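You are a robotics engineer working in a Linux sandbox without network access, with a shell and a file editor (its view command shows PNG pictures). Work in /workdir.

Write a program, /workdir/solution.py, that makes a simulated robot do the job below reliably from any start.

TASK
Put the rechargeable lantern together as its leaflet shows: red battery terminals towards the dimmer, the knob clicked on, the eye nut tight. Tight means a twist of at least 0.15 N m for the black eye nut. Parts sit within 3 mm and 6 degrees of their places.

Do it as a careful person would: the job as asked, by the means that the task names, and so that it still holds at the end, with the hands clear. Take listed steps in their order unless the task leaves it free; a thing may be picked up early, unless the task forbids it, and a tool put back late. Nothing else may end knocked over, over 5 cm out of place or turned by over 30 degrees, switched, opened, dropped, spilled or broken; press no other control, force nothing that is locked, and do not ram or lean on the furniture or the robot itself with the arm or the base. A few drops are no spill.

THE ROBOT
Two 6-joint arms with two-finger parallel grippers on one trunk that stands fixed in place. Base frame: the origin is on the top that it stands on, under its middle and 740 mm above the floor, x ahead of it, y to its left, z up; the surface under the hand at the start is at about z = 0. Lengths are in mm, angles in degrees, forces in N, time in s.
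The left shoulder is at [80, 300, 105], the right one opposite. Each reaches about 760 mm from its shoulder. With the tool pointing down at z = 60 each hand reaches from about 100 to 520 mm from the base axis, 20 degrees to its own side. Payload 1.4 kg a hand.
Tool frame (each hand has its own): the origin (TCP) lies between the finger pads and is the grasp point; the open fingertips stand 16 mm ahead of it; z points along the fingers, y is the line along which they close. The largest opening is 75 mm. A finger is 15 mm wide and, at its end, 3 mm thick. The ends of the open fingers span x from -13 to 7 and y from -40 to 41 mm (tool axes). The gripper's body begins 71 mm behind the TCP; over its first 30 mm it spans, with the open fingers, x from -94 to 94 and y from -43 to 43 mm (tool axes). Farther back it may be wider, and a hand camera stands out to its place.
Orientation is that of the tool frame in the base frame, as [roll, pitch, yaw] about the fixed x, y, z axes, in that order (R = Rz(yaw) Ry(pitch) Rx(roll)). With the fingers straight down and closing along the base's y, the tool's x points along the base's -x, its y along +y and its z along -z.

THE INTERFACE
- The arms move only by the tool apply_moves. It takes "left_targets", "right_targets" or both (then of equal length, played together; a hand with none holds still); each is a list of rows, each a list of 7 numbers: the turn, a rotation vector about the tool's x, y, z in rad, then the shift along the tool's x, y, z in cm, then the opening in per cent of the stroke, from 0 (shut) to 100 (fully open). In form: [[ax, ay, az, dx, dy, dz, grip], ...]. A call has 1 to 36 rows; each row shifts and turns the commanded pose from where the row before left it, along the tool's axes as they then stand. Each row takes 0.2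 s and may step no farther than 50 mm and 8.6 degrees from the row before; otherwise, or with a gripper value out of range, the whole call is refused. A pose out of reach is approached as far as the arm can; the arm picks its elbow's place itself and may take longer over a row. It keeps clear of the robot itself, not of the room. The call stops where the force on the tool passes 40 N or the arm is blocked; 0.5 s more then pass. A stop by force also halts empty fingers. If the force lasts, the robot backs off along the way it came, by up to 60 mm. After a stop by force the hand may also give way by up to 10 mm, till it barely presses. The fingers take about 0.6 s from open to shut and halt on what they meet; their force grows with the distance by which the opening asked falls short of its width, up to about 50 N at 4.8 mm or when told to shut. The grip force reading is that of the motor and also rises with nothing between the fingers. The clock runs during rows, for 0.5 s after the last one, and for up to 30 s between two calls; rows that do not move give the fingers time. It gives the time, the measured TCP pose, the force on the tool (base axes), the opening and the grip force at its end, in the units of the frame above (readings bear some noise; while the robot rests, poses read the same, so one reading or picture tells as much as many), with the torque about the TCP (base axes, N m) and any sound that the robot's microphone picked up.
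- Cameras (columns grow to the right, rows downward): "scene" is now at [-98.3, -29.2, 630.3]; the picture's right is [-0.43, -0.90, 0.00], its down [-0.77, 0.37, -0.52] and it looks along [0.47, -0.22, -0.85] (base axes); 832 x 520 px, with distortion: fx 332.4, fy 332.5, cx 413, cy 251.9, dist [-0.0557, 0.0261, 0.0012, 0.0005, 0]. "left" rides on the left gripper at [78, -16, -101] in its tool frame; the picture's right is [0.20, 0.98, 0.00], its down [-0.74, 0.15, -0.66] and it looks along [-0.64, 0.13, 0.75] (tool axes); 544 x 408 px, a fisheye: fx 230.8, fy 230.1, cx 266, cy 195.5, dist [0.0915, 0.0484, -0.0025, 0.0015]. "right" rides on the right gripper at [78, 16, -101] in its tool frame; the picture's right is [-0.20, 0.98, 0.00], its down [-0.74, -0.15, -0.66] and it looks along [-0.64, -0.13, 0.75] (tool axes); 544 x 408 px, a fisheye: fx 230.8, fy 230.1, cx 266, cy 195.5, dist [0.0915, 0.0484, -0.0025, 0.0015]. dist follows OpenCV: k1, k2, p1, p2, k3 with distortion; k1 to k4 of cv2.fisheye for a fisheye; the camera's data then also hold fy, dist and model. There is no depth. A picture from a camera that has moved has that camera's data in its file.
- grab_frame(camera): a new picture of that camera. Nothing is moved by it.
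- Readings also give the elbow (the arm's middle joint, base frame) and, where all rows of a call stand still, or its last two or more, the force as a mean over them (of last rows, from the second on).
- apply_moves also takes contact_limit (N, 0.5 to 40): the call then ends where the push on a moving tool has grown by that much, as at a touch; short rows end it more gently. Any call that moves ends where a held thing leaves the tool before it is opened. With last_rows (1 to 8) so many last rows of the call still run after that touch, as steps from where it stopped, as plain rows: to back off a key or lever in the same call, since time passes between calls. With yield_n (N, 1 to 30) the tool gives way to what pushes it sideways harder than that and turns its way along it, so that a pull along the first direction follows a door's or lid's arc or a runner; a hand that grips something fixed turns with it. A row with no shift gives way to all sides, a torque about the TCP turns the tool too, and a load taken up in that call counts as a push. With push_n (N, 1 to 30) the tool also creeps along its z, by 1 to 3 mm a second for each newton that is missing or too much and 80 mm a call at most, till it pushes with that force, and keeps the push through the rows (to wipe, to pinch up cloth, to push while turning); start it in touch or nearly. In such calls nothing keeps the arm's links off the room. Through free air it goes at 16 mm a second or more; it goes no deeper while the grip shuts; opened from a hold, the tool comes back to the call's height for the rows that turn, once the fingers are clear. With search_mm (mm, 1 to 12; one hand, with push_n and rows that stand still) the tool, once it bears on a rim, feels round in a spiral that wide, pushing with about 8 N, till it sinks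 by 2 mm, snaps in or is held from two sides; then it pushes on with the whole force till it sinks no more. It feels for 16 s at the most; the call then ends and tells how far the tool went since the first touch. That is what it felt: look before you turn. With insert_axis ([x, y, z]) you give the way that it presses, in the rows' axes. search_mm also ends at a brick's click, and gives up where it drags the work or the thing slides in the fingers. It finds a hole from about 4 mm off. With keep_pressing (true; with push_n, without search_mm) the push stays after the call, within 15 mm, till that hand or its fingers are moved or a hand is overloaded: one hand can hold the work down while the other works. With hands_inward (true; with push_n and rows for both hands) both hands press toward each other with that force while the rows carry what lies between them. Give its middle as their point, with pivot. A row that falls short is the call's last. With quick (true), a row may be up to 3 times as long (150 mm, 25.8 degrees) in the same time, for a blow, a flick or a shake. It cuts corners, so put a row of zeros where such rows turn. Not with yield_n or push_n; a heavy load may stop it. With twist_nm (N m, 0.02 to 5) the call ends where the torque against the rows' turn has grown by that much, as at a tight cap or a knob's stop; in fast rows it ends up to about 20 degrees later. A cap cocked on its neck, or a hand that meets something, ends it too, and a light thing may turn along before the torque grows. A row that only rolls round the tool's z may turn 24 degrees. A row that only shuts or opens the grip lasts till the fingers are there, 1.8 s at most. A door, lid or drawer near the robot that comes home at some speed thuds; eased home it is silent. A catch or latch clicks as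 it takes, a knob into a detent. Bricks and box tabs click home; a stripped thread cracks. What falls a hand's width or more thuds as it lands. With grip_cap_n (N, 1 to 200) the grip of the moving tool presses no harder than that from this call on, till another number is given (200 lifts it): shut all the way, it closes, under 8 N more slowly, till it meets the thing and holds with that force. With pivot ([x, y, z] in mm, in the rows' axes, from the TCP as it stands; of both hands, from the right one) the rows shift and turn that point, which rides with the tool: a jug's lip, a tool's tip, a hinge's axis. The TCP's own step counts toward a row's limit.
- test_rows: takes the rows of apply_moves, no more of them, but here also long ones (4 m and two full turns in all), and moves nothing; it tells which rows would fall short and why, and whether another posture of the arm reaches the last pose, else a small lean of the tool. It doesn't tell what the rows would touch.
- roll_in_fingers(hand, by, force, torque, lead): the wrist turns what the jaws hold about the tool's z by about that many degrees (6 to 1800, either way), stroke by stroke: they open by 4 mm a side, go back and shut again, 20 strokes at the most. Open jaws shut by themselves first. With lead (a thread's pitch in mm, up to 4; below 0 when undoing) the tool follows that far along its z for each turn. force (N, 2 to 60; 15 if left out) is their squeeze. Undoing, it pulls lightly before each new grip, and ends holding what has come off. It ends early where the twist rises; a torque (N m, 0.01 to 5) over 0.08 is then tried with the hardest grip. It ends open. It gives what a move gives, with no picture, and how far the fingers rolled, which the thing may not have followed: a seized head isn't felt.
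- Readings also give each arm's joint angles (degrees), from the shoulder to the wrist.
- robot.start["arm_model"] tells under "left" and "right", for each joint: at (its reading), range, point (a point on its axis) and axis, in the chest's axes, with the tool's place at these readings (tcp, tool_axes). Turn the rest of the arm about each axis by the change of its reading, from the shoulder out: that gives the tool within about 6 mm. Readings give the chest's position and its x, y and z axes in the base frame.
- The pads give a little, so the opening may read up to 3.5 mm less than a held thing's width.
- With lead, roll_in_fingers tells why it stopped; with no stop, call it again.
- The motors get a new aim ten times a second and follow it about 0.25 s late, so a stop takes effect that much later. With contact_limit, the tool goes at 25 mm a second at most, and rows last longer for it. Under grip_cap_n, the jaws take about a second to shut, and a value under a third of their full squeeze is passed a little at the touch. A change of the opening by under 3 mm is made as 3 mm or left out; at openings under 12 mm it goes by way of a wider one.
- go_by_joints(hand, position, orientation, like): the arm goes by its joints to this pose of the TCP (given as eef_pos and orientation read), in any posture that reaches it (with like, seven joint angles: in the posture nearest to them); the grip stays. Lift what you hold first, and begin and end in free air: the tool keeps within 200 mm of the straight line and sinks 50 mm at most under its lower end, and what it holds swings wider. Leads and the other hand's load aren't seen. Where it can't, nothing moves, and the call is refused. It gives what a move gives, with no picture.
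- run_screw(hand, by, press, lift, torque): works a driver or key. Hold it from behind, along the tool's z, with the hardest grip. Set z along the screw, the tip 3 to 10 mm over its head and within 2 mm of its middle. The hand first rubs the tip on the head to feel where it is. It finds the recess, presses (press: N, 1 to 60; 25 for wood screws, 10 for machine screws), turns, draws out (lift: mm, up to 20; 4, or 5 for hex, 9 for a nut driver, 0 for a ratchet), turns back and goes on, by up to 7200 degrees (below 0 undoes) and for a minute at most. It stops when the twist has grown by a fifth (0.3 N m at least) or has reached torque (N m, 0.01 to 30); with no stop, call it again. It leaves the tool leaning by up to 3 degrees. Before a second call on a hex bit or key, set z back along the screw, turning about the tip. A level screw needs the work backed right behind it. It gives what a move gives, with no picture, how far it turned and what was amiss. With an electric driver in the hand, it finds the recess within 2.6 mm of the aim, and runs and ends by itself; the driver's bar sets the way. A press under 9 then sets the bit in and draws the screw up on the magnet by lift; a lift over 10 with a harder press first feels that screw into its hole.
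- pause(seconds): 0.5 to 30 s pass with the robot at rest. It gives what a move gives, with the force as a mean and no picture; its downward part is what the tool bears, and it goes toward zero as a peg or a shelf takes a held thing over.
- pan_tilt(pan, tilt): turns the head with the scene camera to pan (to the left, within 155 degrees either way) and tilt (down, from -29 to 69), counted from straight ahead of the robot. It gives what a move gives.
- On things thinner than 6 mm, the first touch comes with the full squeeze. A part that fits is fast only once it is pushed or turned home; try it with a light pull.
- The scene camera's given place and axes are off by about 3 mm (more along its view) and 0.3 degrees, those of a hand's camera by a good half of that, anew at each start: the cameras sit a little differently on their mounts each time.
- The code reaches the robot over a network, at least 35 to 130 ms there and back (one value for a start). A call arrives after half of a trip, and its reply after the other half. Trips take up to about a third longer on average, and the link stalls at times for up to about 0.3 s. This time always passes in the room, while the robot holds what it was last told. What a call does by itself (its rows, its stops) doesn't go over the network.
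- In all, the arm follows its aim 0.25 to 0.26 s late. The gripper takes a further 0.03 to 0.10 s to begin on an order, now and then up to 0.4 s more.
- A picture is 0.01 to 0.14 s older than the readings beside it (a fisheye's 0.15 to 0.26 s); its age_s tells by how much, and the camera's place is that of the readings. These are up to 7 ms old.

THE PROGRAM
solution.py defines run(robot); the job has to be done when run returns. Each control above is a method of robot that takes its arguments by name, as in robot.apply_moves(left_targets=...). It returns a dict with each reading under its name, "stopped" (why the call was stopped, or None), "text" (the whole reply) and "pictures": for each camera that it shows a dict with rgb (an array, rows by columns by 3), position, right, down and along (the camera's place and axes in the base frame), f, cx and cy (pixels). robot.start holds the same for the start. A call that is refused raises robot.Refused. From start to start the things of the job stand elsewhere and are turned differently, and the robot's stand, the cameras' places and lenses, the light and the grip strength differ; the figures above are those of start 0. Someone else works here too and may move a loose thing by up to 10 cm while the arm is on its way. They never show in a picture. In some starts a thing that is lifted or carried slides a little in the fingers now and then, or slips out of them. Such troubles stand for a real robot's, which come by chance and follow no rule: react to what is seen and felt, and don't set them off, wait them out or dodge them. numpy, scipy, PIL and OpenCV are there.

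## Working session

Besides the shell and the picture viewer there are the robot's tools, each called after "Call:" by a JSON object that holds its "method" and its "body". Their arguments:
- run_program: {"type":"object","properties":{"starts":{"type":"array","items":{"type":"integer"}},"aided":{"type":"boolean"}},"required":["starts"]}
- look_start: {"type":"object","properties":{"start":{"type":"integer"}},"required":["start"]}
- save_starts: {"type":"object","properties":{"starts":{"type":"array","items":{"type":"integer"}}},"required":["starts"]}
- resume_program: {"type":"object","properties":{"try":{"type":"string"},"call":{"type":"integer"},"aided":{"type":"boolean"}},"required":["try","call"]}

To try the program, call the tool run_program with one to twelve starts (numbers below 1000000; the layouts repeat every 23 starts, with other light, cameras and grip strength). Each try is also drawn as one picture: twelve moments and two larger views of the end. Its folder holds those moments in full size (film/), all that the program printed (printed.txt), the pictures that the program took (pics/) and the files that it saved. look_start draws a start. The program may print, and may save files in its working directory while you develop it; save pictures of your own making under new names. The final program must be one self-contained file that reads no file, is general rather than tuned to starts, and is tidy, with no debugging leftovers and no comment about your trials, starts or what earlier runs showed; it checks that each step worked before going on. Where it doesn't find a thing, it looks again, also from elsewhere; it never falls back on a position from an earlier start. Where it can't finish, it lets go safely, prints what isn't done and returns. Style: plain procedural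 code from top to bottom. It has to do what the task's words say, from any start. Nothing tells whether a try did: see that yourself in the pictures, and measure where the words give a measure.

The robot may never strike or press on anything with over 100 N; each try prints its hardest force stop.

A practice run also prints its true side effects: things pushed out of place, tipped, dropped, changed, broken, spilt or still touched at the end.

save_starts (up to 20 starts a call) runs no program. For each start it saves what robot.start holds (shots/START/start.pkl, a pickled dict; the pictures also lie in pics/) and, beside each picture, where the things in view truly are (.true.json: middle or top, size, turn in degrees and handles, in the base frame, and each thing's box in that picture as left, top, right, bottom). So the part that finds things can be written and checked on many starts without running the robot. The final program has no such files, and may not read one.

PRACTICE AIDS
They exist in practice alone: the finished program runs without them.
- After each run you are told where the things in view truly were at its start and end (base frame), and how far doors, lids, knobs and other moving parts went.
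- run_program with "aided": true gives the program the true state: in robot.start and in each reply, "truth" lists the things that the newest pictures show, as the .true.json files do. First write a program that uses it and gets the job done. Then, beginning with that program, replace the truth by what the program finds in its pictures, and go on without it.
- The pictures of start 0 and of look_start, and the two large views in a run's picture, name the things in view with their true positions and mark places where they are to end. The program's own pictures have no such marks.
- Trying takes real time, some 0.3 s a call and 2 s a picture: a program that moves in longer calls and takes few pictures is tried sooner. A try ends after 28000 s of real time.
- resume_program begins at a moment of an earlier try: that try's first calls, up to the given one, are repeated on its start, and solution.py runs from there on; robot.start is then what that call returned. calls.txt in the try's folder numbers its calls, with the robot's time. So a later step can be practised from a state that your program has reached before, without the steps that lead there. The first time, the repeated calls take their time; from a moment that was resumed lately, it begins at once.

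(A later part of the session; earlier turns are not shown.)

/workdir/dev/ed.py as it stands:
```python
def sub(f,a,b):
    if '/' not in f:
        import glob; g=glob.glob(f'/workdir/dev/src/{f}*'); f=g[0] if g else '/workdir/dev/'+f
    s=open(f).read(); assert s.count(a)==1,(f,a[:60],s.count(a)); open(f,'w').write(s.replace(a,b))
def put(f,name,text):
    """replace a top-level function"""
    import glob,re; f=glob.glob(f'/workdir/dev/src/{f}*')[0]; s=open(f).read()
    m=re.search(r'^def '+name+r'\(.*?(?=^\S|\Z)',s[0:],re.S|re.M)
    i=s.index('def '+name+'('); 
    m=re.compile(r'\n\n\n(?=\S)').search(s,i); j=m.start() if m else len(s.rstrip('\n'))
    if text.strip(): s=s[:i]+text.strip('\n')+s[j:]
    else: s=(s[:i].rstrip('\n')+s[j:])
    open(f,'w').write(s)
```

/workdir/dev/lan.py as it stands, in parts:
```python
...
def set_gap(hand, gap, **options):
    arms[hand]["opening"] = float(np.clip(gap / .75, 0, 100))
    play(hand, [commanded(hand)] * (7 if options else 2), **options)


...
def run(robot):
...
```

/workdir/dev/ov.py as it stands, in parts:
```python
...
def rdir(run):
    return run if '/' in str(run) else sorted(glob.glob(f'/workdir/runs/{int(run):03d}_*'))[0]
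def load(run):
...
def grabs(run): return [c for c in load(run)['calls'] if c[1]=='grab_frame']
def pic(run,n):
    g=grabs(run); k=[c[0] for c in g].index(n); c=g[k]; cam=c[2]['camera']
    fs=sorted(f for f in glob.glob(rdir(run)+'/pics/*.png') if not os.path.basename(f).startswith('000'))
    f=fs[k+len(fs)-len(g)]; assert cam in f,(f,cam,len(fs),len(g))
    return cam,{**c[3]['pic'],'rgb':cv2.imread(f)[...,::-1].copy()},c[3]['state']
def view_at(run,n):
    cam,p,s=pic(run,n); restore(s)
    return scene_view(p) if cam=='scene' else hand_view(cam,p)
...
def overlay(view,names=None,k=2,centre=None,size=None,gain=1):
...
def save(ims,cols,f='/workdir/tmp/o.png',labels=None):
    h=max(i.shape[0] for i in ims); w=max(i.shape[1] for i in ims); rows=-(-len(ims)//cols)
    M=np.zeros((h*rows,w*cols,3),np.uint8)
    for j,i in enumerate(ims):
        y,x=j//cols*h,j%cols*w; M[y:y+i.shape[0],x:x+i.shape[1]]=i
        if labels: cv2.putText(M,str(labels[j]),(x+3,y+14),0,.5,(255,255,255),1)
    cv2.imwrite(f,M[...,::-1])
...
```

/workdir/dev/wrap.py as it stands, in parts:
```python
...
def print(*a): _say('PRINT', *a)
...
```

```bash
cd /workdir/runs && for d in 020_*; do echo "== $d"; grep -E "PRINT|TROUBLE|Error|!!" $d/log.txt | cut -c1-170 | head -12; done
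```

```text
== 020_start47
[ 285]   !! heard: snap
[ 304]    TROUBLE in approach_seat the reflector cannot be seated as it is held
[ 304]   TROUBLE in seat the reflector cannot be seated as it is held
[ 304]  TROUBLE in place_part the reflector cannot be seated as it is held
[ 304] PRINT Trying again: the reflector cannot be seated as it is held.
[ 780]   TROUBLE in tighten the nut is not on the rod
[ 780]  TROUBLE in place_part the nut is not on the rod
[ 780] PRINT Trying again: the nut is not on the rod.
[ 864]   TROUBLE in locate the nut does not show
[ 864]  TROUBLE in place_part the nut does not show
[ 864] PRINT Trying again: the nut does not show.
[ 989]   TROUBLE in locate the nut does not show
== 020_start48
[  47]    TROUBLE in approach_seat the first battery cannot be seated as it is held
[  47]   TROUBLE in seat the first battery cannot be seated as it is held
[  47]  TROUBLE in place_part the first battery cannot be seated as it is held
[  47] PRINT Trying again: the first battery cannot be seated as it is held.
[ 379]   !! heard: snap
[ 401]    TROUBLE in approach_seat the reflector cannot be seated as it is held
[ 401]   TROUBLE in seat the reflector cannot be seated as it is held
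[ 401]  TROUBLE in place_part the reflector cannot be seated as it is held
[ 401] PRINT Trying again: the reflector cannot be seated as it is held.
[ 429]    TROUBLE in approach_seat the reflector cannot be seated as it is held
[ 429]   TROUBLE in seat the reflector cannot be seated as it is held
[ 429]  TROUBLE in place_part the reflector cannot be seated as it is held
== 020_start50
[ 304]   !! heard: snap
[ 386]    TROUBLE in approach_seat the base does not show
[ 386]   TROUBLE in seat the base does not show
[ 386]  TROUBLE in place_part the base does not show
[ 386] PRINT Trying again: the base does not show.
[ 427]    TROUBLE in approach_seat the base does not show
[ 427]   TROUBLE in seat the base does not show
[ 427]  TROUBLE in place_part the base does not show
[ 427] PRINT Trying again: the base does not show.
[ 464]    TROUBLE in approach_seat the base does not show
[ 464]   TROUBLE in seat the base does not show
[ 464]  TROUBLE in place_part the base does not show
== 020_start56
[ 110]   !! left hand out of reach, approached as far as the arm can: row 4 (row 4: the arm would meet the robot's body; short by 7.0 mm and 0.0 degrees)
[ 112]   !! left hand out of reach, approached as far as the arm can: row 1 (row 1: the arm would meet the robot's body; short by 4.0 mm and 0.0 degrees)
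[ 113]   !! left hand out of reach, approached as far as the arm can: row 2 (row 2: the arm would meet the robot's body; short by 3.0 mm and 0.0 degrees)
[ 115]   !! left hand out of reach, approached as far as the arm can: row 2 (row 2: the arm would meet the robot's body; short by 4.0 mm and 0.0 degrees)
[ 120]   TROUBLE in pick the fingers did not close on the second battery
[ 120]  TROUBLE in place_part the fingers did not close on the second battery
[ 120] PRINT Trying again: the fingers did not close on the second battery.
[ 127]    !! left hand out of reach, approached as far as the arm can: row 1 (row 1: joint 4 at its end (1 is at the shoulder); short by 9.0 mm and 1.0 degrees)
[ 130]   !! left hand out of reach, approached as far as the arm can: row 1 (row 1: joint 4 at its end (1 is at the shoulder); short by 26.0 mm and 4.0 degrees)
[ 132]   !! left hand out of reach, approached as far as the arm can: row 1 (row 1: joint 4 at its end (1 is at the shoulder); short by 31.0 mm and 2.0 degrees)
[ 133]   !! left hand out of reach, approached as far as the arm can: row 1 (row 1: joint 4 at its end (1 is at the shoulder); short by 32.0 mm and 1.0 degrees)
[ 134]   !! left hand out of reach, approached as far as the arm can: row 1 (row 1: joint 4 at its end (1 is at the shoulder); short by 30.0 mm and 1.0 degrees)
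== 020_start65
[  95]    TROUBLE in approach_seat the first battery cannot be seated as it is held
[  95]   TROUBLE in seat the first battery cannot be seated as it is held
[  95]  TROUBLE in place_part the first battery cannot be seated as it is held
[  95] PRINT Trying again: the first battery cannot be seated as it is held.
[ 156]    TROUBLE in approach_seat the first battery cannot be seated as it is held
[ 156]   TROUBLE in seat the first battery cannot be seated as it is held
[ 156]  TROUBLE in place_part the first battery cannot be seated as it is held
[ 156] PRINT Trying again: the first battery cannot be seated as it is held.
[ 505]   !! heard: snap
[ 528]   !! left hand out of reach, approached as far as the arm can: row 4 (row 4: the arm would meet the robot's body; short by 4.0 mm and 0.0 degrees)
[ 529]   !! left hand out of reach, approached as far as the arm can: row 1 (row 1: the arm would meet the robot's body; short by 5.0 mm and 1.0 degrees)
[ 530]   !! left hand out of reach, approached as far as the arm can: row 1 (row 1: the arm would meet the robot's body; short by 4.0 mm and 1.0 degrees)
== 020_start66
[ 180]   !! left hand out of reach, approached as far as the arm can: row 22 (row 22: the arm would meet the other arm; short by 12.0 mm and 1.0 degrees)
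[ 182]   !! left hand out of reach, approached as far as the arm can: row 1 (row 1: the arm would meet the other arm; short by 22.0 mm and 2.0 degrees)
[ 183]   !! left hand out of reach, approached as far as the arm can: row 1 (row 1: the arm would meet the other arm; short by 32.0 mm and 2.0 degrees)
[ 184]   !! left hand out of reach, approached as far as the arm can: row 1 (row 1: the arm would meet the other arm; short by 27.0 mm and 2.0 degrees)
[ 185]   !! left hand out of reach, approached as far as the arm can: row 1 (row 1: the arm would meet the other arm; short by 31.0 mm and 2.0 degrees)
[ 187]   !! left hand out of reach, approached as far as the arm can: row 1 (row 1: the arm would meet the other arm; short by 30.0 mm and 2.0 degrees)
[ 188]   !! left hand out of reach, approached as far as the arm can: row 1 (row 1: the arm would meet the other arm; short by 33.0 mm and 1.0 degrees)
[ 189]   !! left hand out of reach, approached as far as the arm can: row 1 (row 1: the arm would meet the other arm; short by 31.0 mm and 1.0 degrees)
[ 190]   !! left hand out of reach, approached as far as the arm can: row 1 (row 1: the arm would meet the other arm; short by 28.0 mm and 1.0 degrees)
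[ 192]   TROUBLE in pick the fingers did not close on the dimmer
[ 192]  TROUBLE in place_part the fingers did not close on the dimmer
[ 192] PRINT Trying again: the fingers did not close on the dimmer.
```

```bash
cd /workdir/dev && SKIP='glide|sink|set_gap.*force 0|travel|park|look\(|-> True $' ./lg 20_start47 690 800 | grep -v "sight(right,[a-z ]*) -> True" | cut -c1-190 | head -70
```

```text
[ 691] turn_nut(right,<1.5,4.0,23.4,70>,..) -> (0.1,0.1,0.1,0.0,0.1,0.0) [0.07 0.05 0.07 0.04 0.07 0.04 0.08 0.04] z 179.1 [([328.0, -147.0, 169.0], -72.0, 0)]
[ 695] refine(right,base) -> True q0.79 s1 <323.6,-151.7,0.1,-40>
[ 699] settle(right,<324.3,-156.1,180.2,-89>,0.8) err [1.76 0.59 0.54] [ 0.02 -0.09 -0.25]
[ 700] set_gap(right,0){'grip_cap_n': 35} gap 26.0 force 31.9
[ 708] turn_nut(right,<1.5,4.0,23.4,70>,..) -> (0.1,0.1,0.1,0.1,0.1,0.1) [0.07 0.1 0.09 0.06 0.08 0.08 0.06 0.05] z 180.0 [([328.0, -147.0, 169.0], 169.0, 0)]
[ 712] refine(right,base) -> True q0.77 s0 <323.7,-151.8,0.1,-40>
[ 712] settle(right,<324.3,-156.2,179.9,-89>,0.8) err [-0.43 -0.24 0.42] [0.08 0.11 0.05]
[ 713] set_gap(right,0){'grip_cap_n': 35} gap 26.0 force 31.8
[ 721] turn_nut(right,<1.5,4.0,23.4,70>,..) -> (0.1,0.1,0.1,0.0,0.1,0.1) [0.07 0.06 0.1 0.04 0.1 0.08 0.06 0.09] z 179.0 [([328.0, -147.0, 168.0], 49.0, 0)]
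[ 725] refine(right,base) -> True q0.79 s0 <323.7,-151.8,0.1,-40>
[ 729] settle(right,<324.3,-156.3,179.6,-89>,0.8) err [ 0.2 -0.08 0.38] [ 0.11 -0.12 -0.18]
[ 730] set_gap(right,0){'grip_cap_n': 35} gap 26.0 force 32.0
[ 738] turn_nut(right,<1.5,4.0,23.4,70>,..) -> (0.1,0.1,0.1,0.1,0.1,0.1) [0.06 0.05 0.07 0.07 0.09 0.09 0.1 0.06] z 178.6 [([328.0, -147.0, 168.0], -71.0, 0)]
[ 742] refine(right,base) -> True q0.76 s0 <323.7,-152.0,0.1,-40>
[ 743] settle(right,<324.4,-156.4,179.2,-89>,0.8) err [ 0.66 -0.12 -0.26] [-0.14 0.19 -0.01]
[ 744] set_gap(right,0){'grip_cap_n': 35} gap 26.0 force 32.0
[ 752] turn_nut(right,<1.5,4.0,23.4,70>,..) -> (0.1,0.1,0.1,0.1,0.1,0.1) [0.07 0.09 0.06 0.11 0.07 0.07 0.06 0.11] z 178.3 [([328.0, -147.0, 168.0], 169.0, 0)]
[ 756] refine(right,base) -> True q0.76 s0 <323.9,-152.2,0.1,-40>
[ 756] settle(right,<324.5,-156.6,179.1,-89>,0.8) err [-0.63 0.21 0.01] [-0.08 -0.02 -0.03]
[ 757] set_gap(right,0){'grip_cap_n': 35} gap 26.0 force 32.0
[ 765] turn_nut(right,<1.5,4.0,23.4,70>,..) -> (0.1,0.1,0.1,0.1,0.0,0.1) [0.08 0.07 0.05 0.07 0.02 0.07 0.08 0.19] z 177.8 [([328.0, -147.0, 167.0], 49.0, 0)]
[ 769] refine(right,base) -> True q0.77 s0 <323.7,-152.1,0.1,-40>
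[ 770] settle(right,<324.3,-156.6,179.1,-89>,0.8) err [-0.4 0.4 -0.28] [-0.09 0.1 -0.05]
[ 771] set_gap(right,0){'grip_cap_n': 35} gap 26.0 force 31.8
[ 773] turn_nut(right,<1.5,4.0,23.4,70>,..) -> (0.2,0.4) [0.21 0.36] z 177.8 [([329.0, -147.0, 167.0], 25.0, 0)]
[ 777] refine(right,base) -> True q0.78 s0 <323.7,-152.1,0.1,-41>
[ 779] settle(right,<324.3,-156.5,179.1,-89>,0.8) err [ 0.07 -0.31 -0.13] [-0.19 -0.1 -0.13]
[ 780] set_gap(right,0){'grip_cap_n': 35} gap 18.0 force 31.2
[ 780] TROUBLE in tighten the nut is not on the rod
[ 780] TROUBLE in place_part the nut is not on the rod
[ 780] PRINT Trying again: the nut is not on the rod.
[ 780] recover()
[ 782] back_off(right)
[ 785] back_off(left)
[ 786] place_part(nut)
[ 786] locate(nut)
[ 786] survey((nut))
[ 795] -> () 
[ 796] examine(right,nut)
[ 799] sight(right,nut) -> False m0.00 <464.6,-197.7,0.0,0>
[ 799] sight(right,nut){'far': True} -> False m0.11 <464.6,-197.7,0.0,0>
[ 799] -> False 
```

View /workdir/runs/020_start47/film.png

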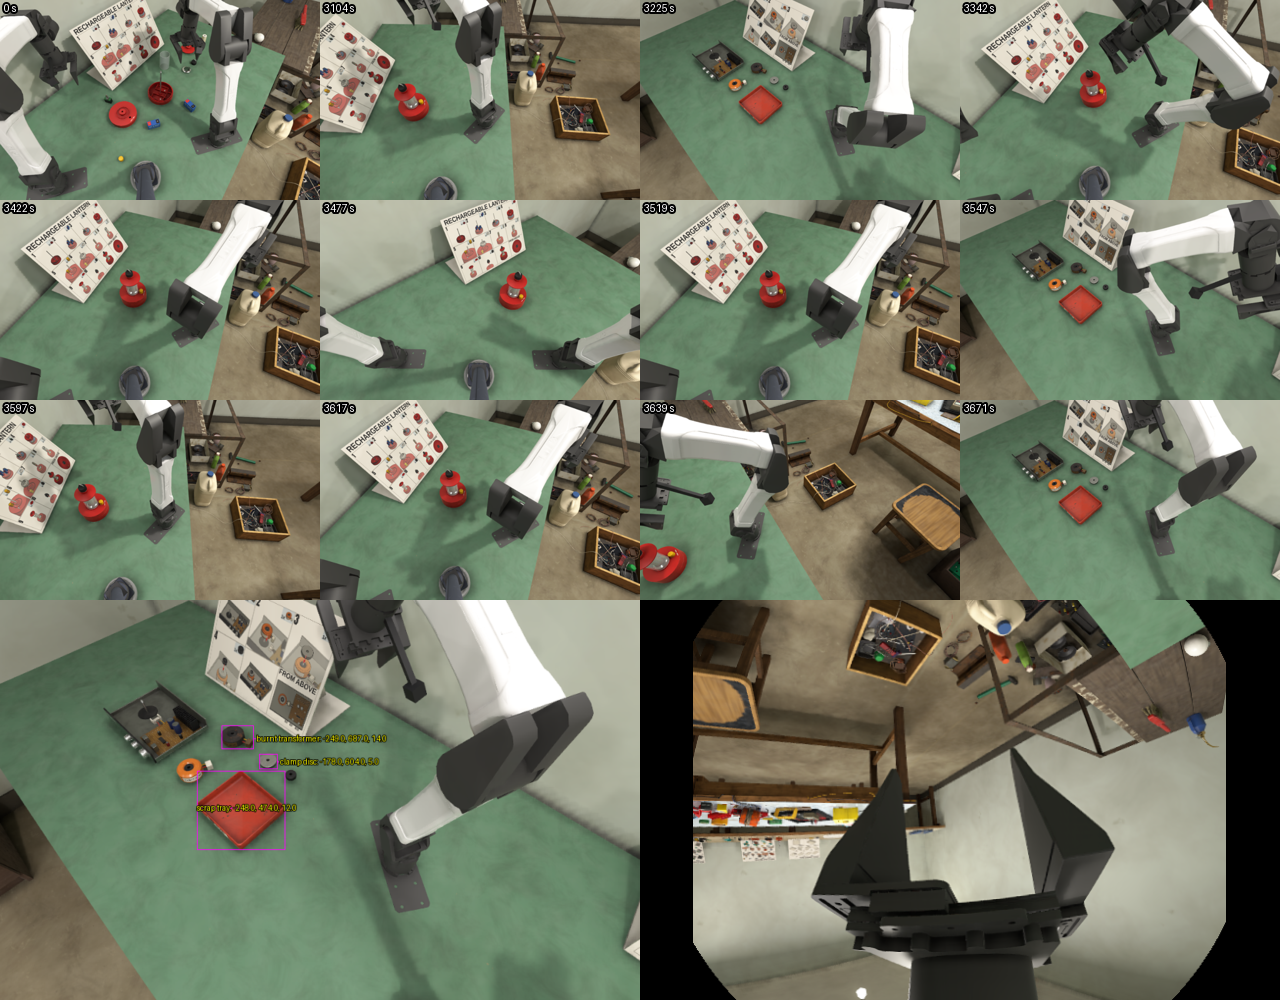

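```bash
cd /workdir/dev && SKIP='glide|sink|travel|park|look\(|-> True $' ./lg 20_start47 500 560 | grep -E "nut" | cut -c1-210 | head -12; python3 - <<'E'
from ov import *
R='/workdir/runs/020_start47'
g=[c[0] for c in grabs(R) if c[2]['camera']=='right']
print([n for n in g if 520<n<560])
ims=[]
for n in [n for n in g if 520<n<560][:6]+[764+5,777]:
    v=view_at(R,n)
    if 'nut' in things: ims.append(overlay(v,['nut'] ,4,'nut',90,2.2))
save(ims,4)
E
```

```text
[ 501] refine(right,nut) -> True q0.72 s1 d[-0.1 -0.22 -0.22 0.06 -0.04 0.04] [ 2.84 -2.03 26.73]
[ 504] start_nut(right,<325.6,-154.2,176.0,-89>)
[ 515] turn_nut(right,<1.5,4.0,23.4,70>,..) -> (0.1,0.0,0.0,0.1,0.0,0.1) [0.05 0.04 0.04 0.06 0.04 0.06 0.05 0.03] z 177.8 [([329.0, -146.0, 173.0], -64.0, 0)]
[ 532] turn_nut(right,<1.5,4.0,23.4,70>,..) -> (0.1,0.1,0.1,0.1,0.1,0.1) [0.06 0.08 0.09 0.11 0.09 0.09 0.04 0.09] z 181.1 [([329.0, -146.0, 173.0], 176.0, 0)]
[ 547] turn_nut(right,<1.5,4.0,23.4,70>,..) -> (0.1,0.1,0.1,0.1,0.1,0.0) [0.06 0.09 0.07 0.08 0.12 0.04 0.07 0.09] z 182.5 [([329.0, -146.0, 172.0], 55.0, 0)]
[ 560] turn_nut(right,<1.5,4.0,23.4,70>,..) -> (0.1,0.1,0.1,0.1,0.1,0.1) [0.08 0.06 0.08 0.1 0.05 0.07 0.08 0.09] z 182.2 [([329.0, -146.0, 172.0], -65.0, 0)]
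[536, 551]Traceback (most recent call last):
  File "<stdin>", line 7, in <module>
  File "/workdir/dev/ov.py", line 24, in view_at
    cam,p,s=pic(run,n); restore(s)
            ~~~^^^^^^^
  File "/workdir/dev/ov.py", line 21, in pic
    f=fs[k+len(fs)-len(g)]; assert cam in f,(f,cam,len(fs),len(g))
                                   ^^^^^^^^
AssertionError: ('/workdir/runs/020_start47/pics/1253_scene.png', 'right', 474, 474)
```

View /workdir/tmp/o.png

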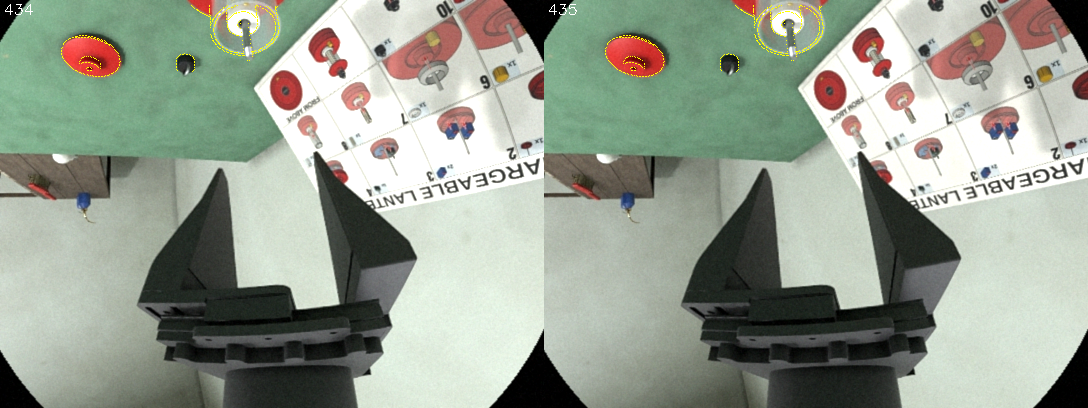

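```bash
cd /workdir/dev && python3 - <<'E'
from ed import *
sub('ov.py',"fs=sorted(f for f in glob.glob(rdir(run)+'/pics/*.png') if not os.path.basename(f).startswith('000'))","fs=sorted((f for f in glob.glob(rdir(run)+'/pics/*.png') if not os.path.basename(f).startswith('000')),key=lambda f:int(os.path.basename(f).split('_')[0]))")
sub('ov.py',"    return run if '/' in str(run) else","    if '_' in str(run) and '/' not in str(run): a,b=run.split('_'); return f'/workdir/runs/{int(a):03d}_start{b}'\n    return run if '/' in str(run) else")
open('lg','w').write('''#!/bin/bash
# lg run_start [from to] : log without the routine lines
d=$(ls -d /workdir/runs/$(printf %03d $((10#${1%%_*})))_* | head -1); [[ $1 == *_* ]] && d=/workdir/runs/$(printf %03d $((10#${1%%_*})))_start${1#*_}
awk -v a=${2:-0} -v b=${3:-99999} '{n=substr($0,2,4)+0} n>=a && n<=b' $d/log.txt | grep -v -E "${SKIP:-glide|sink|park\\(|-> True $|look\\(|travel\\(.*miss|sight\\(.*-> True|set_gap.*force 0|^  File|^ |locate\\(|back_off|examine\\(|place_part\\(|approach_seat\\(|seat\\(}" | sed 's/-> None//; s/  */ /g; s/ t=[0-9]*$//' | cut -c1-${W:-170}
''')
E
./lg 20_47 480 505; python3 - <<'E'
from ov import *
R='20_47'
g=[c[0] for c in grabs(R) if c[2]['camera']=='right']
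ims=[];ns=[n for n in g if 480<n<560][:6]+[769,777]
for n in ns:
    v=view_at(R,n)
    ims.append(overlay(v,['nut'] ,4,'nut',90,2.2))
save(ims,4,labels=ns)
E
```

```text
[ 480] -> True errors [-1.13 0.12 0.43 1.29 -0.35 -0.97] [ 1.57 1.97 -3.36 -0. -0.34 -0.04]
[ 480] plan_part(nut,10)
[ 480] -> (right,(0,8,7),None) tilt -20
[ 480] pick(right,nut,(0,8,7))
[ 484] settle(right,<467.7,-378.1,45.1,70>,1.5) err [ 0.65 -0.08 1.14] [-0.13 -0.11 0.18]
[ 489] settle(right,<467.7,-378.1,20.1,70>,0.7) err [-1.52 0.67 0.2 ] [ 0.34 -0.07 -0.1 ]
[ 490] refine(right,nut,6) -> True q0.93 s3 <467.2,-379.6,-0.0,0>
[ 491] set_gap(right,0){'grip_cap_n': 35} gap 26.8 force 31.9
[ 493] check_hold(right,nut) -> True q0.88 s1 d[-0.24 -0.36 -0.06 0.28 0.04 0.02] held [ 4.51 -0.1 22.64] mid [ 466.49 -379.96 68.18] yaw 0 tilt 0.6 TRUE [475.0, -372.0, 
[ 496] check_hold(right,nut) -> True q0.77 s2 d[-0.04 -0.29 -0.4 0.13 -0.07 0.03] held [ 4.38 -0.04 23.12] mid [ 327.2 -147.65 180.36] yaw -160 tilt 0.2 TRUE [330.0, -145
[ 497] -> 240.0 
[ 500] settle(right,<325.6,-153.6,185.8,-89>,1.5,[4, 0, 23]) err [-1.05 -0.41 -0.14] [ 0.03 0.12 -0.05]
[ 501] refine(right,nut) -> True q0.72 s1 d[-0.1 -0.22 -0.22 0.06 -0.04 0.04] [ 2.84 -2.03 26.73]
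[ 501] refine(right,base) -> True q0.87 s2 <324.8,-149.8,0.1,-39>
[ 504] settle(right,<325.6,-154.2,185.0,-89>,0.8,[4, 0, 23]) err [-0.41 -0.33 -0.29] [-0.22 -0.26 0.19]
[ 504] start_nut(right,<325.6,-154.2,176.0,-89>)
```

View /workdir/tmp/o.png

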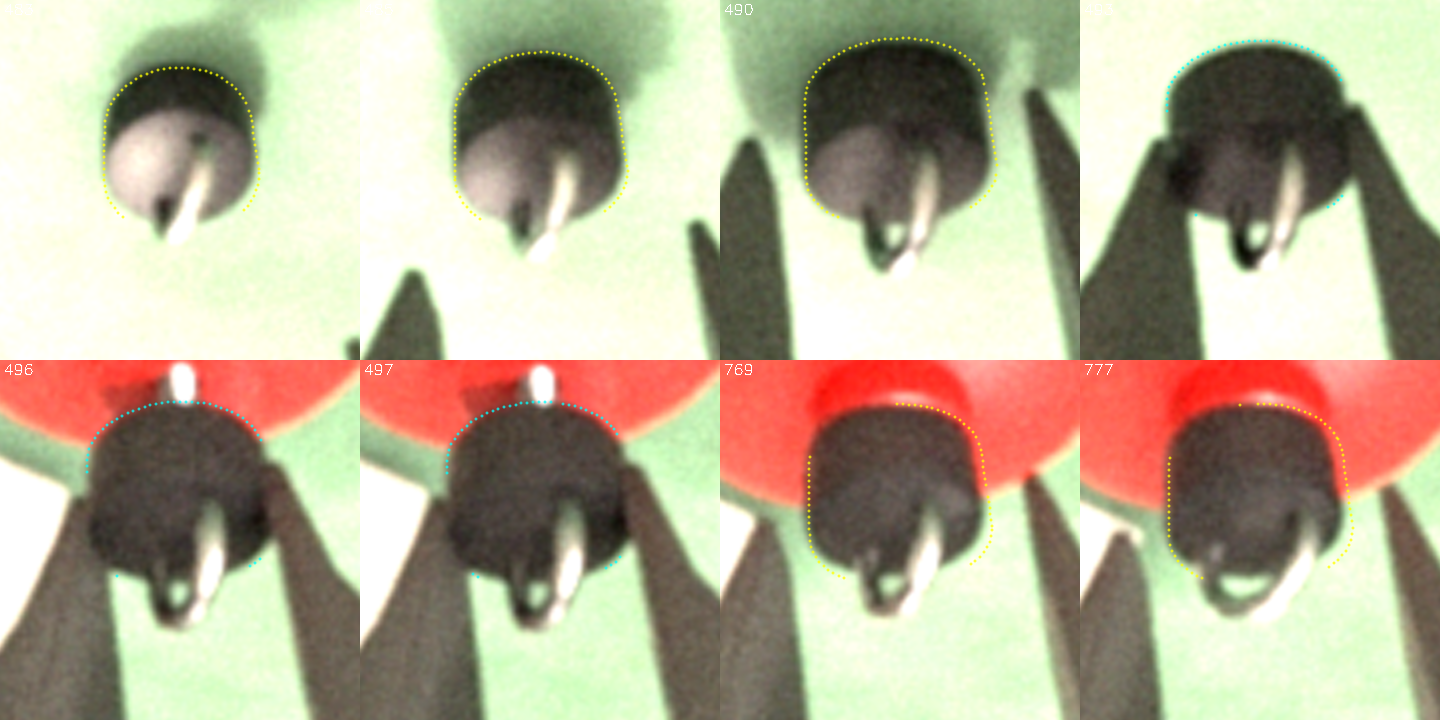

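```bash
cd /workdir/dev && ./lg 20_50 195 390 | grep -v -E "settle|set_gap|release|feel_in" | cut -c1-200 | head -60
```

```text
[ 199] refine(left,dimmer) -> True q0.66 s1 d[ 0.08 -0.05 0.06 0.06 0.1 0.12] [32.15 0.7 33.72]
[ 199] refine(left,base) -> True q0.88 s3 <382.5,6.7,0.1,116>
[ 208] -> <417.2,28.7,46.3,87> 
[ 209] -> 180.0 
[ 214] refine(left,dimmer,5) -> True q0.53 s2 [ -0.2 -38.46 4.59] tilt [-0.1 0.05]
[ 214] refine(left,first battery) -> True q0.67 s0 [25.74 3.07 5.12] tilt [-1.33 -0.35]
[ 214] refine(left,second battery) -> True q0.62 s1 [-27.27 2.87 3. ] tilt [ 0.53 -0.06]
[ 214] -> True errors [-1.06 -0.03 0.96 -0.24 -0.57 7.8 ] [-2.63 -0.09 -2.72 0.08 -0.01 -0.11]
[ 214] TRUTH [('tern base', [379.0, 7.0, 79.0], 115.0, 0, [0.0, 159.0]), ('er switch', [414.0, 24.0, 31.0], 116.0, 0, [4.0, 58.0])]
[ 216] refine(left,first battery) -> True q0.66 s0 [25.75 3.06 5.12] tilt [-1.34 -0.37]
[ 216] refine(left,dimmer) -> True q0.56 s0 [ -0.15 -38.61 4.65] tilt [-0.1 0.18]
[ 216] -> True errors [-1.08 0. 0.88 -0.2 -0.6 7.77] [-2.57 -0.09 -2.61 0.1 -0.02 -0.11]
[ 216] plan_part(deck,10)
[ 216] -> (left,(0,18,26),None) tilt 30
[ 216] pick(left,deck,(0,18,26))
[ 224] refine(left,deck,6) -> True q0.98 s3 <316.2,231.9,0.0,11>
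[ 227] check_hold(left,deck) -> True q0.94 s0 d[ 0.13 -0.06 -0.29 0.01 0.21 0.06] held [-13.98 -0.16 37.58] mid [316.38 232.67 70.02] yaw 11 tilt 0.6 TRUE [318.0, 234.0, 
[ 230] check_hold(left,deck) -> True q0.89 s0 d[ 0.04 0.01 -0.04 -0.02 -0.06 0.18] held [-14.01 -0.2 37.61] mid [282.31 57.9 177.56] yaw 117 tilt 1.5 TRUE [276.0, 60.0, 1
[ 231] refine(left,second battery) -> True q0.78 s1 [-27.31 2.9 3.02] tilt [ 0.52 -0.12]
[ 231] refine(left,dimmer) -> True q0.63 s0 [ -0.18 -38.57 4.63] tilt [-0.03 0.18]
[ 232] -> 0.0 
[ 236] refine(left,deck) -> True q0.94 s0 d[ 0.02 0.01 0.02 -0.03 0.1 0.02] [-11.65 0. 40.15]
[ 236] refine(left,base) -> False None <383.3,6.7,0.0,116>
[ 240] -> <377.6,4.4,63.7,16> 
[ 259] -> <377.6,4.5,63.7,15> 
[ 260] -> 0.0 
[ 265] refine(left,deck,5) -> True q0.97 s0 [ 0.09 -0.04 24.05] tilt [0.04 0.26]
[ 265] -> True errors [-1.08 0.12 0.72 -0.13 -0.67 7.74] [-2.49 -0.13 -2.69 0.11 -0.04 -0.11]
[ 265] TRUTH [('tern base', [379.0, 7.0, 79.0], 115.0, 0, [0.0, 159.0]), ('tern deck', [380.0, 7.0, 42.0], 115.0, 0, [24.0, 59.0])]
[ 267] -> True errors [-1.08 0.11 0.71 -0.13 -0.66 7.74] [-2.49 -0.16 -2.69 0.1 -0.03 -0.11]
[ 267] plan_part(knob,10)
[ 267] -> (left,(0,15,2),None) tilt 15
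[ 267] pick(left,knob,(0,15,2))
[ 278] refine(left,knob,6) -> True q0.92 s2 <267.0,102.1,0.0,0>
[ 281] check_hold(left,knob) -> True q0.84 s0 d[-0.36 0.01 0.06 0.03 0.02 -0. ] held [-1.27 -0.12 20.81] mid [267.61 102.26 62.77] yaw -0 tilt 0.6 TRUE [265.0, 105.0, 63.
[ 284] check_hold(left,knob) -> True q0.84 s0 d[ 0.09 0.03 -0. 0.04 -0.04 0.03] held [-1.17 -0.11 20.84] mid [418. 22.12 86.13] yaw -134 tilt 0.2 TRUE [415.0, 24.0, 89.0]
[ 285] -> 110.0 
[ 288] refine(left,knob) -> True q0.84 s0 d[ 0.01 -0.02 0.04 -0.06 -0.13 0. ] [ 1.25 0.14 23.34]
[ 288] refine(left,base) -> True q0.94 s7 <383.0,5.9,0.0,116>
[ 298] -> <419.5,26.4,68.4,-115> 
[ 299] -> 110.0 
[ 299] press_till_click(left,21)
[ 304] !! heard: snap
[ 310] refine(left,knob,5) -> True q0.88 s1 [ 0.11 -37.51 48.13] tilt [ 0.09 -0.02]
[ 310] -> True errors [-1.1 0.05 0.77 -0.1 -0.66 7.82] [-2.32 -0.22 -2.69 0.05 -0.06 -0.11]
[ 310] TRUTH [('tern base', [379.0, 7.0, 79.0], 115.0, 0, [0.0, 159.0]), ('mmer knob', [414.0, 23.0, 56.0], 65.0, 0, [48.0, 63.0])]
[ 315] sight(right,column) -> False m0.14 <513.8,-377.6,0.0,0>
[ 315] -> True errors [ 0.69 -0.06 -0.06 -0.92 2.37 -0.9 ] [-1.3 0.15 -4.29 -0.16 -0.15 -0.02]
[ 315] plan_part(reflector,10)
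[ 315] -> (right,(0,17,8),None) tilt 25
[ 315] pick(right,reflector,(0,17,8))
[ 325] refine(right,reflector,6) -> True q0.90 s4 <499.5,-193.7,0.1,0>
[ 328] check_hold(right,reflector) -> True q0.90 s4 d[ 0.59 0.45 0.62 -0.27 0.32 -0.02] held [-2.45 0.49 16.71] mid [ 499.18 -193.73 59.06] yaw -0 tilt 0.5 TRUE [493.0, -
[ 331] check_hold(right,reflector) -> True q0.90 s2 d[-0.05 0.14 0.17 0.54 -0.01 -0.01] held [-2.25 0.42 16.61] mid [383.81 3.79 169.55] yaw -94 tilt 0.6 TRUE [377.0, 8.0
[ 332] -> 150.0 
[ 337] refine(right,reflector) -> True q0.92 s0 d[ 0.03 0.02 0.07 0.12 0.04 -0.04] [-1.12 0.15 20.23]
[ 337] refine(right,base) -> True q0.88 s1 <382.5,6.0,0.0,116>
[ 346] -> <378.5,7.4,62.9,-13> 
[ 347] -> 150.0 
[ 352] sight(right,base) -> False m0.29 <382.5,6.0,0.0,116>
```

```bash
cd /workdir/dev && SKIP='XXX' ./lg 20_50 331 362 | cut -c1-150; python3 - <<'E'
from ov import *
R='20_50'
ns=[c[0] for c in grabs(R) if 330<c[0]<386][:9]
save([cv2.resize(overlay(view_at(R,n),None,1,None,0,1.2),None,fx=.9,fy=.9) for n in ns],3,labels=ns)
E
```

```text
[ 331] check_hold(right,reflector) -> True q0.90 s2 d[-0.05 0.14 0.17 0.54 -0.01 -0.01] held [-2.25 0.42 16.61] mid [383.81 3.79 169.55] yaw -94 tilt 
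[ 331] look(right,base)
[ 332] sight(right,base) -> True m0.86 q0.91 s6 <382.4,6.2,0.0,116>
[ 332] sight(right,globe) -> True m0.60 q0.91 s1 <435.7,-123.1,-0.0,0>
[ 332] -> True 
[ 332] -> 150.0 
[ 336] settle(right,<378.5,7.3,77.9,-13>,1.5,[-3, 0, 16]) err [-0.63 -0.2 -0.83] [-0.03 -0.06 -0.1 ]
[ 337] refine(right,reflector) -> True q0.92 s0 d[ 0.03 0.02 0.07 0.12 0.04 -0.04] [-1.12 0.15 20.23]
[ 337] refine(right,base) -> True q0.88 s1 <382.5,6.0,0.0,116>
[ 341] settle(right,<378.5,7.4,76.9,-13>,0.8,[-3, 0, 16]) err [ 1.57 -0.29 0.88] [ 0.17 -0.07 -0.09]
[ 342] glide(right,<378.5,7.4,76.9,-13>,4){'free': False} err [-1.21 -0.36 -0.43] [-0.21 -0.08 -0.1 ]
[ 342] sink(right,<378.5,7.4,62.9,-13>,14){'slack': 5} -> True h 13.6
[ 342] feel_in(right,reflector,<378.5,7.4,62.9,-13>,11,False)
[ 343] glide(right,<378.5,7.4,74.0,-13>,4){'free': False} err [ 0.59 -0.27 1.12] [-0.09 0.02 0.09]
[ 344] glide(right,<378.5,7.4,71.5,-13>,4){'free': False} err [-0.6 0.43 -1.09] [-0.07 -0.07 -0.19]
[ 345] glide(right,<378.5,7.4,69.0,-13>,4){'free': False} err [-0.27 -0.77 0.01] [-0.19 -0.08 0.09]
[ 346] glide(right,<378.5,7.4,67.9,-13>,4){'free': False} err [ 0.21 -0.28 0.5 ] [0.01 0.03 0.1 ]
[ 346] sink(right,<378.5,7.4,62.9,-13>,5,2.5) -> True h 5.5
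[ 346] -> <378.5,7.4,62.9,-13> 
[ 347] glide(right,<378.5,7.4,66.9,-13>,4){'free': False} err [-0.69 0.33 -0.01] [-0.11 -0.07 -0.09]
[ 347] sink(right,<378.5,7.4,62.9,-13>,4.0) -> True h 4.0
[ 347] -> 150.0 
[ 347] release(right,reflector,base,<0.0,0.0,47.0,150>,116.5)
[ 349] set_gap(right,49.1) gap 45.4 force 0.0
[ 350] examine(right,reflector)
[ 351] travel(right,[66, 24, 76, 76, 115, -100]) miss [-0.55 0.08 -0.9 0.48 1.38 -0.33]
[ 351] look(right,reflector)
[ 352] sight(right,base) -> False m0.29 <382.5,6.0,0.0,116>
[ 352] sight(right,base){'far': True} -> False m0.32 q0.20 s1 <382.5,6.0,0.0,116>
[ 352] refine(right,reflector,5) -> False q0.02 s0 [ 0. 0. 47.] tilt [0. 0.]
[ 352] sight(right,globe) -> True m0.52 q0.86 s1 <435.6,-123.1,-0.0,0>
[ 352] -> False 
[ 353] travel(right,[36, -1, 105, 38, 75, -19]) miss [ 0.68 -0.24 0.4 0.47 -0.53 0.63]
[ 353] look(right,reflector)
[ 354] sight(right,base) -> False m0.62 q0.39 s175 q0.32 s6 <382.5,5.9,0.0,116>
[ 354] sight(right,base){'far': True} -> False m0.66 q0.49 s5 <382.5,5.9,0.0,116>
[ 354] refine(right,reflector,5) -> False q0.34 s0 [-0. -0. 47.] tilt [-0. 0.]
[ 354] sight(right,globe) -> True m0.78 q0.75 s5 <435.7,-123.1,-0.0,0>
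[ 354] -> False 
[ 355] travel(right,[21, 27, 72, 79, 65, 96]) miss [-0.12 0.23 -0.27 -0.72 0.13 -0.29]
[ 355] look(right,reflector)
[ 356] sight(right,base) -> False m0.33 q0.08 s67 q0.10 s0 <382.5,6.0,0.0,116>
[ 356] sight(right,base){'far': True} -> False m0.74 q0.48 s30 q0.48 s30 <382.5,6.0,0.0,116>
[ 356] refine(right,reflector,5) -> False q0.25 s7 [ 0. 0. 47.] tilt [ 0. -0.]
[ 356] sight(right,globe) -> True m0.62 q0.86 s1 <435.6,-123.1,-0.0,0>
[ 356] -> False 
[ 357] travel(right,[69, 5, 107, 40, 140, 56]) miss [ 0.02 0.12 -0.39 0.56 -0.29 0.12]
[ 357] look(right,reflector)
[ 358] sight(right,base) -> False m0.49 q0.29 s44 q0.41 s23 <382.5,5.9,0.0,116>
[ 358] sight(right,base){'far': True} -> True m0.51 q0.52 s6 <340.3,-7.8,0.1,110>
[ 358] refine(right,reflector,5) -> True q0.47 s4 [ 0.78 -0.32 46.87] tilt [ 0.26 -0.01]
[ 358] sight(right,globe) -> False m0.40 q0.47 s7 <435.4,-123.2,-0.0,0>
[ 358] -> True 
[ 358] -> True errors [ 0.8 -0. -0.07 -0.86 2.25 -0.76] [-1.17 0.14 -4.38 -0.05 -0.15 -0.02]
[ 358] -> True 
[ 358] TRUTH [('tern base', [338.0, -5.0, 79.0], 117.0, 0, [0.0, 159.0]), ('ctor ring', [337.0, -5.0, 66.0], -124.0, 8, [55.0, 77.0])]
[ 358] place_part(column)
[ 358] locate(column)
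[ 358] park(left)
[ 358] examine(right,column)
[ 360] travel(right,[-23, 29, 66, 80, 79, 112]) miss [ 0.22 -0.6 0.68 -0.61 0.34 -0.02]
[ 360] look(right,column)
[ 361] sight(right,column) -> True m0.88 q0.86 s5 <517.9,-384.6,0.0,-0>
[ 361] sight(right,hood) -> True m0.98 q0.94 s6 <372.9,-314.0,0.0,0>
[ 361] -> True 
[ 361] -> True errors [ 0.83 -0. -0.02 -0.93 2.24 -0.69] [-1.07 0.14 -4.43 -0.06 -0.12 -0.01]
[ 361] plan_part(column,10)
[ 361] -> (right,(0,7,11),None) tilt -25
[ 361] park(left)
[ 361] pick(right,column,(0,7,11))
[ 362] set_gap(right,36.4) gap 36.7 force 0.0
```

View /workdir/tmp/o.png

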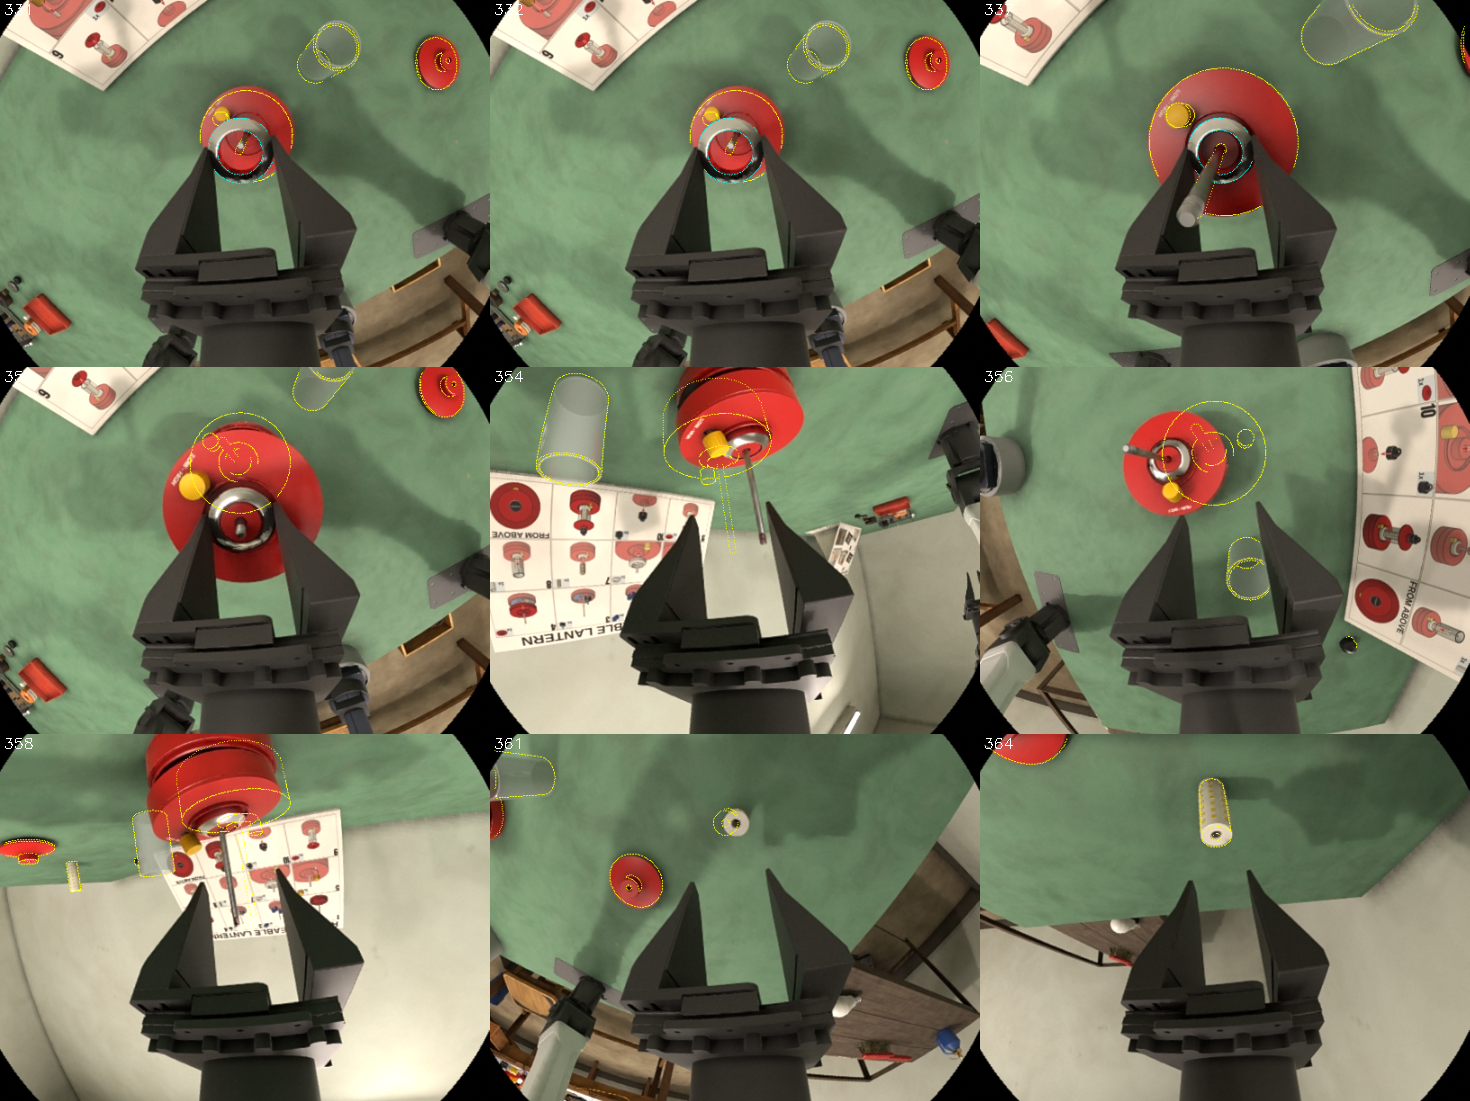

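```bash
cd /workdir/dev && W=215 SKIP='park\(|-> True $|look\(|sight\(.*-> True|^  File|^ |locate\(' ./lg 20_56 100 135 | head -48; echo; W=215 SKIP='park\(|-> True $|look\(|sight\(.*-> True|^  File|^ |locate\(' ./lg 20_66 176 184; echo;  W=215 SKIP='park\(|-> True $|look\(|sight\(.*-> True|^  File|^ |locate\(' ./lg 20_65 522 531
```

```text
[ 100] sight(left,deck) -> False m0.79 q0.92 s95 q0.92 s94 q0.91 s113 <125.5,57.8,-0.0,-0>
[ 100] sight(left,knob) -> False m0.00 <108.3,248.0,-0.0,-2>
[ 102] travel(left,[68, 2, 121, 80, 80, 21]) miss [-0.55 -0.34 0.25 0.05 0.03 -0.03]
[ 104] travel(left,[100, -27, 121, 85, 102, 85]) miss [ 0.13 -0.37 -0.86 0.28 0.09 -0.38]
[ 105] -> True errors [-1.77 3.24 -1.92 1.35 -0.37 1.04] [ 0.04 -0.9 -1.13 0.51 0.14 -0. ]
[ 105] plan_part(second battery,10)
[ 105] -> (left,(3,11,0),<240.0,-40.0,0.0,110>) tilt -5
[ 105] pick(left,second battery,(3,11,0))
[ 106] set_gap(left,63) gap 63.0 force 0.0
[ 108] travel(left,[111, -26, 131, 72, 86, -61]) miss [-0.89 0.86 0.56 0.37 -0.14 -0.37]
[ 110] !! left hand out of reach, approached as far as the arm can: row 4 (row 4: the arm would meet the robot's body; short by 7.0 mm and 0.0 degrees)
[ 112] !! left hand out of reach, approached as far as the arm can: row 1 (row 1: the arm would meet the robot's body; short by 4.0 mm and 0.0 degrees)
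[ 113] !! left hand out of reach, approached as far as the arm can: row 2 (row 2: the arm would meet the robot's body; short by 3.0 mm and 0.0 degrees)
[ 113] settle(left,<39.2,157.1,62.6,9>,1.5) err [ 0.01 0.24 12.25] [-0.39 0.79 0.14]
[ 115] !! left hand out of reach, approached as far as the arm can: row 2 (row 2: the arm would meet the robot's body; short by 4.0 mm and 0.0 degrees)
[ 118] settle(left,<40.4,158.4,37.6,9>,0.7) err [ 0.71 4.82 42.57] [ 2.18 1.56 -0.11]
[ 119] refine(left,second battery,6) -> True q0.86 s2 <41.7,158.8,0.0,9>
[ 120] set_gap(left,0){'grip_cap_n': 35} gap 0.0 force 0.0
[ 120] TROUBLE in pick the fingers did not close on the second battery
[ 120] TROUBLE in place_part the fingers did not close on the second battery
[ 120] PRINT Trying again: the fingers did not close on the second battery.
[ 120] recover()
[ 122] set_gap(right,64.6) gap 64.7 force 0.1
[ 122] back_off(right)
[ 125] set_gap(left,20) gap 19.9 force 0.0
[ 125] back_off(left)
[ 126] place_part(second battery)
[ 126] examine(left,second battery)
[ 127] !! left hand out of reach, approached as far as the arm can: row 1 (row 1: joint 4 at its end (1 is at the shoulder); short by 9.0 mm and 1.0 degrees)
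[ 127] travel(left,[118, -25, 130, 75, 90, -62]) miss [ -4.27 3.33 -14.68 13.5 -2.42 2.26]
[ 128] -> True errors [-1.51 0.39 -0.37 0.84 1.23 1.35] [-3.13 -0.56 -1.32 -0.08 0.89 -0.02]
[ 128] plan_part(second battery,10)
[ 128] -> (left,(3,11,0),<240.0,-40.0,0.0,110>) tilt -5
[ 128] pick(left,second battery,(3,11,0))
[ 129] set_gap(left,63) gap 63.0 force 0.1
[ 130] !! left hand out of reach, approached as far as the arm can: row 1 (row 1: joint 4 at its end (1 is at the shoulder); short by 26.0 mm and 4.0 degrees)
[ 130] travel(left,[108, -27, 132, 73, 85, -63]) miss [ 5.3 5.6 -16.38 14.69 2.15 3.22]
[ 132] !! left hand out of reach, approached as far as the arm can: row 1 (row 1: joint 4 at its end (1 is at the shoulder); short by 31.0 mm and 2.0 degrees)
[ 133] !! left hand out of reach, approached as far as the arm can: row 1 (row 1: joint 4 at its end (1 is at the shoulder); short by 32.0 mm and 1.0 degrees)
[ 134] !! left hand out of reach, approached as far as the arm can: row 1 (row 1: joint 4 at its end (1 is at the shoulder); short by 30.0 mm and 1.0 degrees)
[ 135] !! left hand out of reach, approached as far as the arm can: row 1 (row 1: joint 4 at its end (1 is at the shoulder); short by 30.0 mm and 1.0 degrees)
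[ 135] settle(left,<41.3,158.5,62.6,9>,1.5) err [-10.59 -1.23 91.6 ] [2.73 3.91 2.02]

[ 177] travel(right,[-100, -15, 80, 80, 90, 0]) miss [-0.38 -0.83 0.36 -0.07 -1.02 -0.76]
[ 177] pick(left,dimmer,(1,10,9))
[ 178] set_gap(left,43) gap 42.7 force 0.0
[ 180] !! left hand out of reach, approached as far as the arm can: row 22 (row 22: the arm would meet the other arm; short by 12.0 mm and 1.0 degrees)
[ 180] travel(left,[80, 50, 40, 80, 89, -6]) miss [-1.37 -1.76 -3.54 2.68 0.82 0.75]
[ 182] !! left hand out of reach, approached as far as the arm can: row 1 (row 1: the arm would meet the other arm; short by 22.0 mm and 2.0 degrees)
[ 183] !! left hand out of reach, approached as far as the arm can: row 1 (row 1: the arm would meet the other arm; short by 32.0 mm and 2.0 degrees)
[ 184] !! left hand out of reach, approached as far as the arm can: row 1 (row 1: the arm would meet the other arm; short by 27.0 mm and 2.0 degrees)

[ 522] set_gap(left,57) gap 56.7 force 0.1
[ 524] travel(left,[53, -27, 143, 65, 110, -87]) miss [-0.27 1.03 -0.14 0.43 0.05 -0.1 ]
[ 526] settle(left,<222.9,247.3,41.7,40>,1.5) err [-0.46 -1.02 0.55] [ 0.33 -0.1 0.52]
[ 528] !! left hand out of reach, approached as far as the arm can: row 4 (row 4: the arm would meet the robot's body; short by 4.0 mm and 0.0 degrees)
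[ 529] !! left hand out of reach, approached as far as the arm can: row 1 (row 1: the arm would meet the robot's body; short by 5.0 mm and 1.0 degrees)
[ 530] !! left hand out of reach, approached as far as the arm can: row 1 (row 1: the arm would meet the robot's body; short by 4.0 mm and 1.0 degrees)
[ 531] !! left hand out of reach, approached as far as the arm can: row 2 (row 2: the arm would meet the robot's body; short by 4.0 mm and 0.0 degrees)
[ 531] settle(left,<222.8,247.3,16.7,40>,0.7) err [-0.71 0.73 8.44] [-0.23 -0. 0.13]
```

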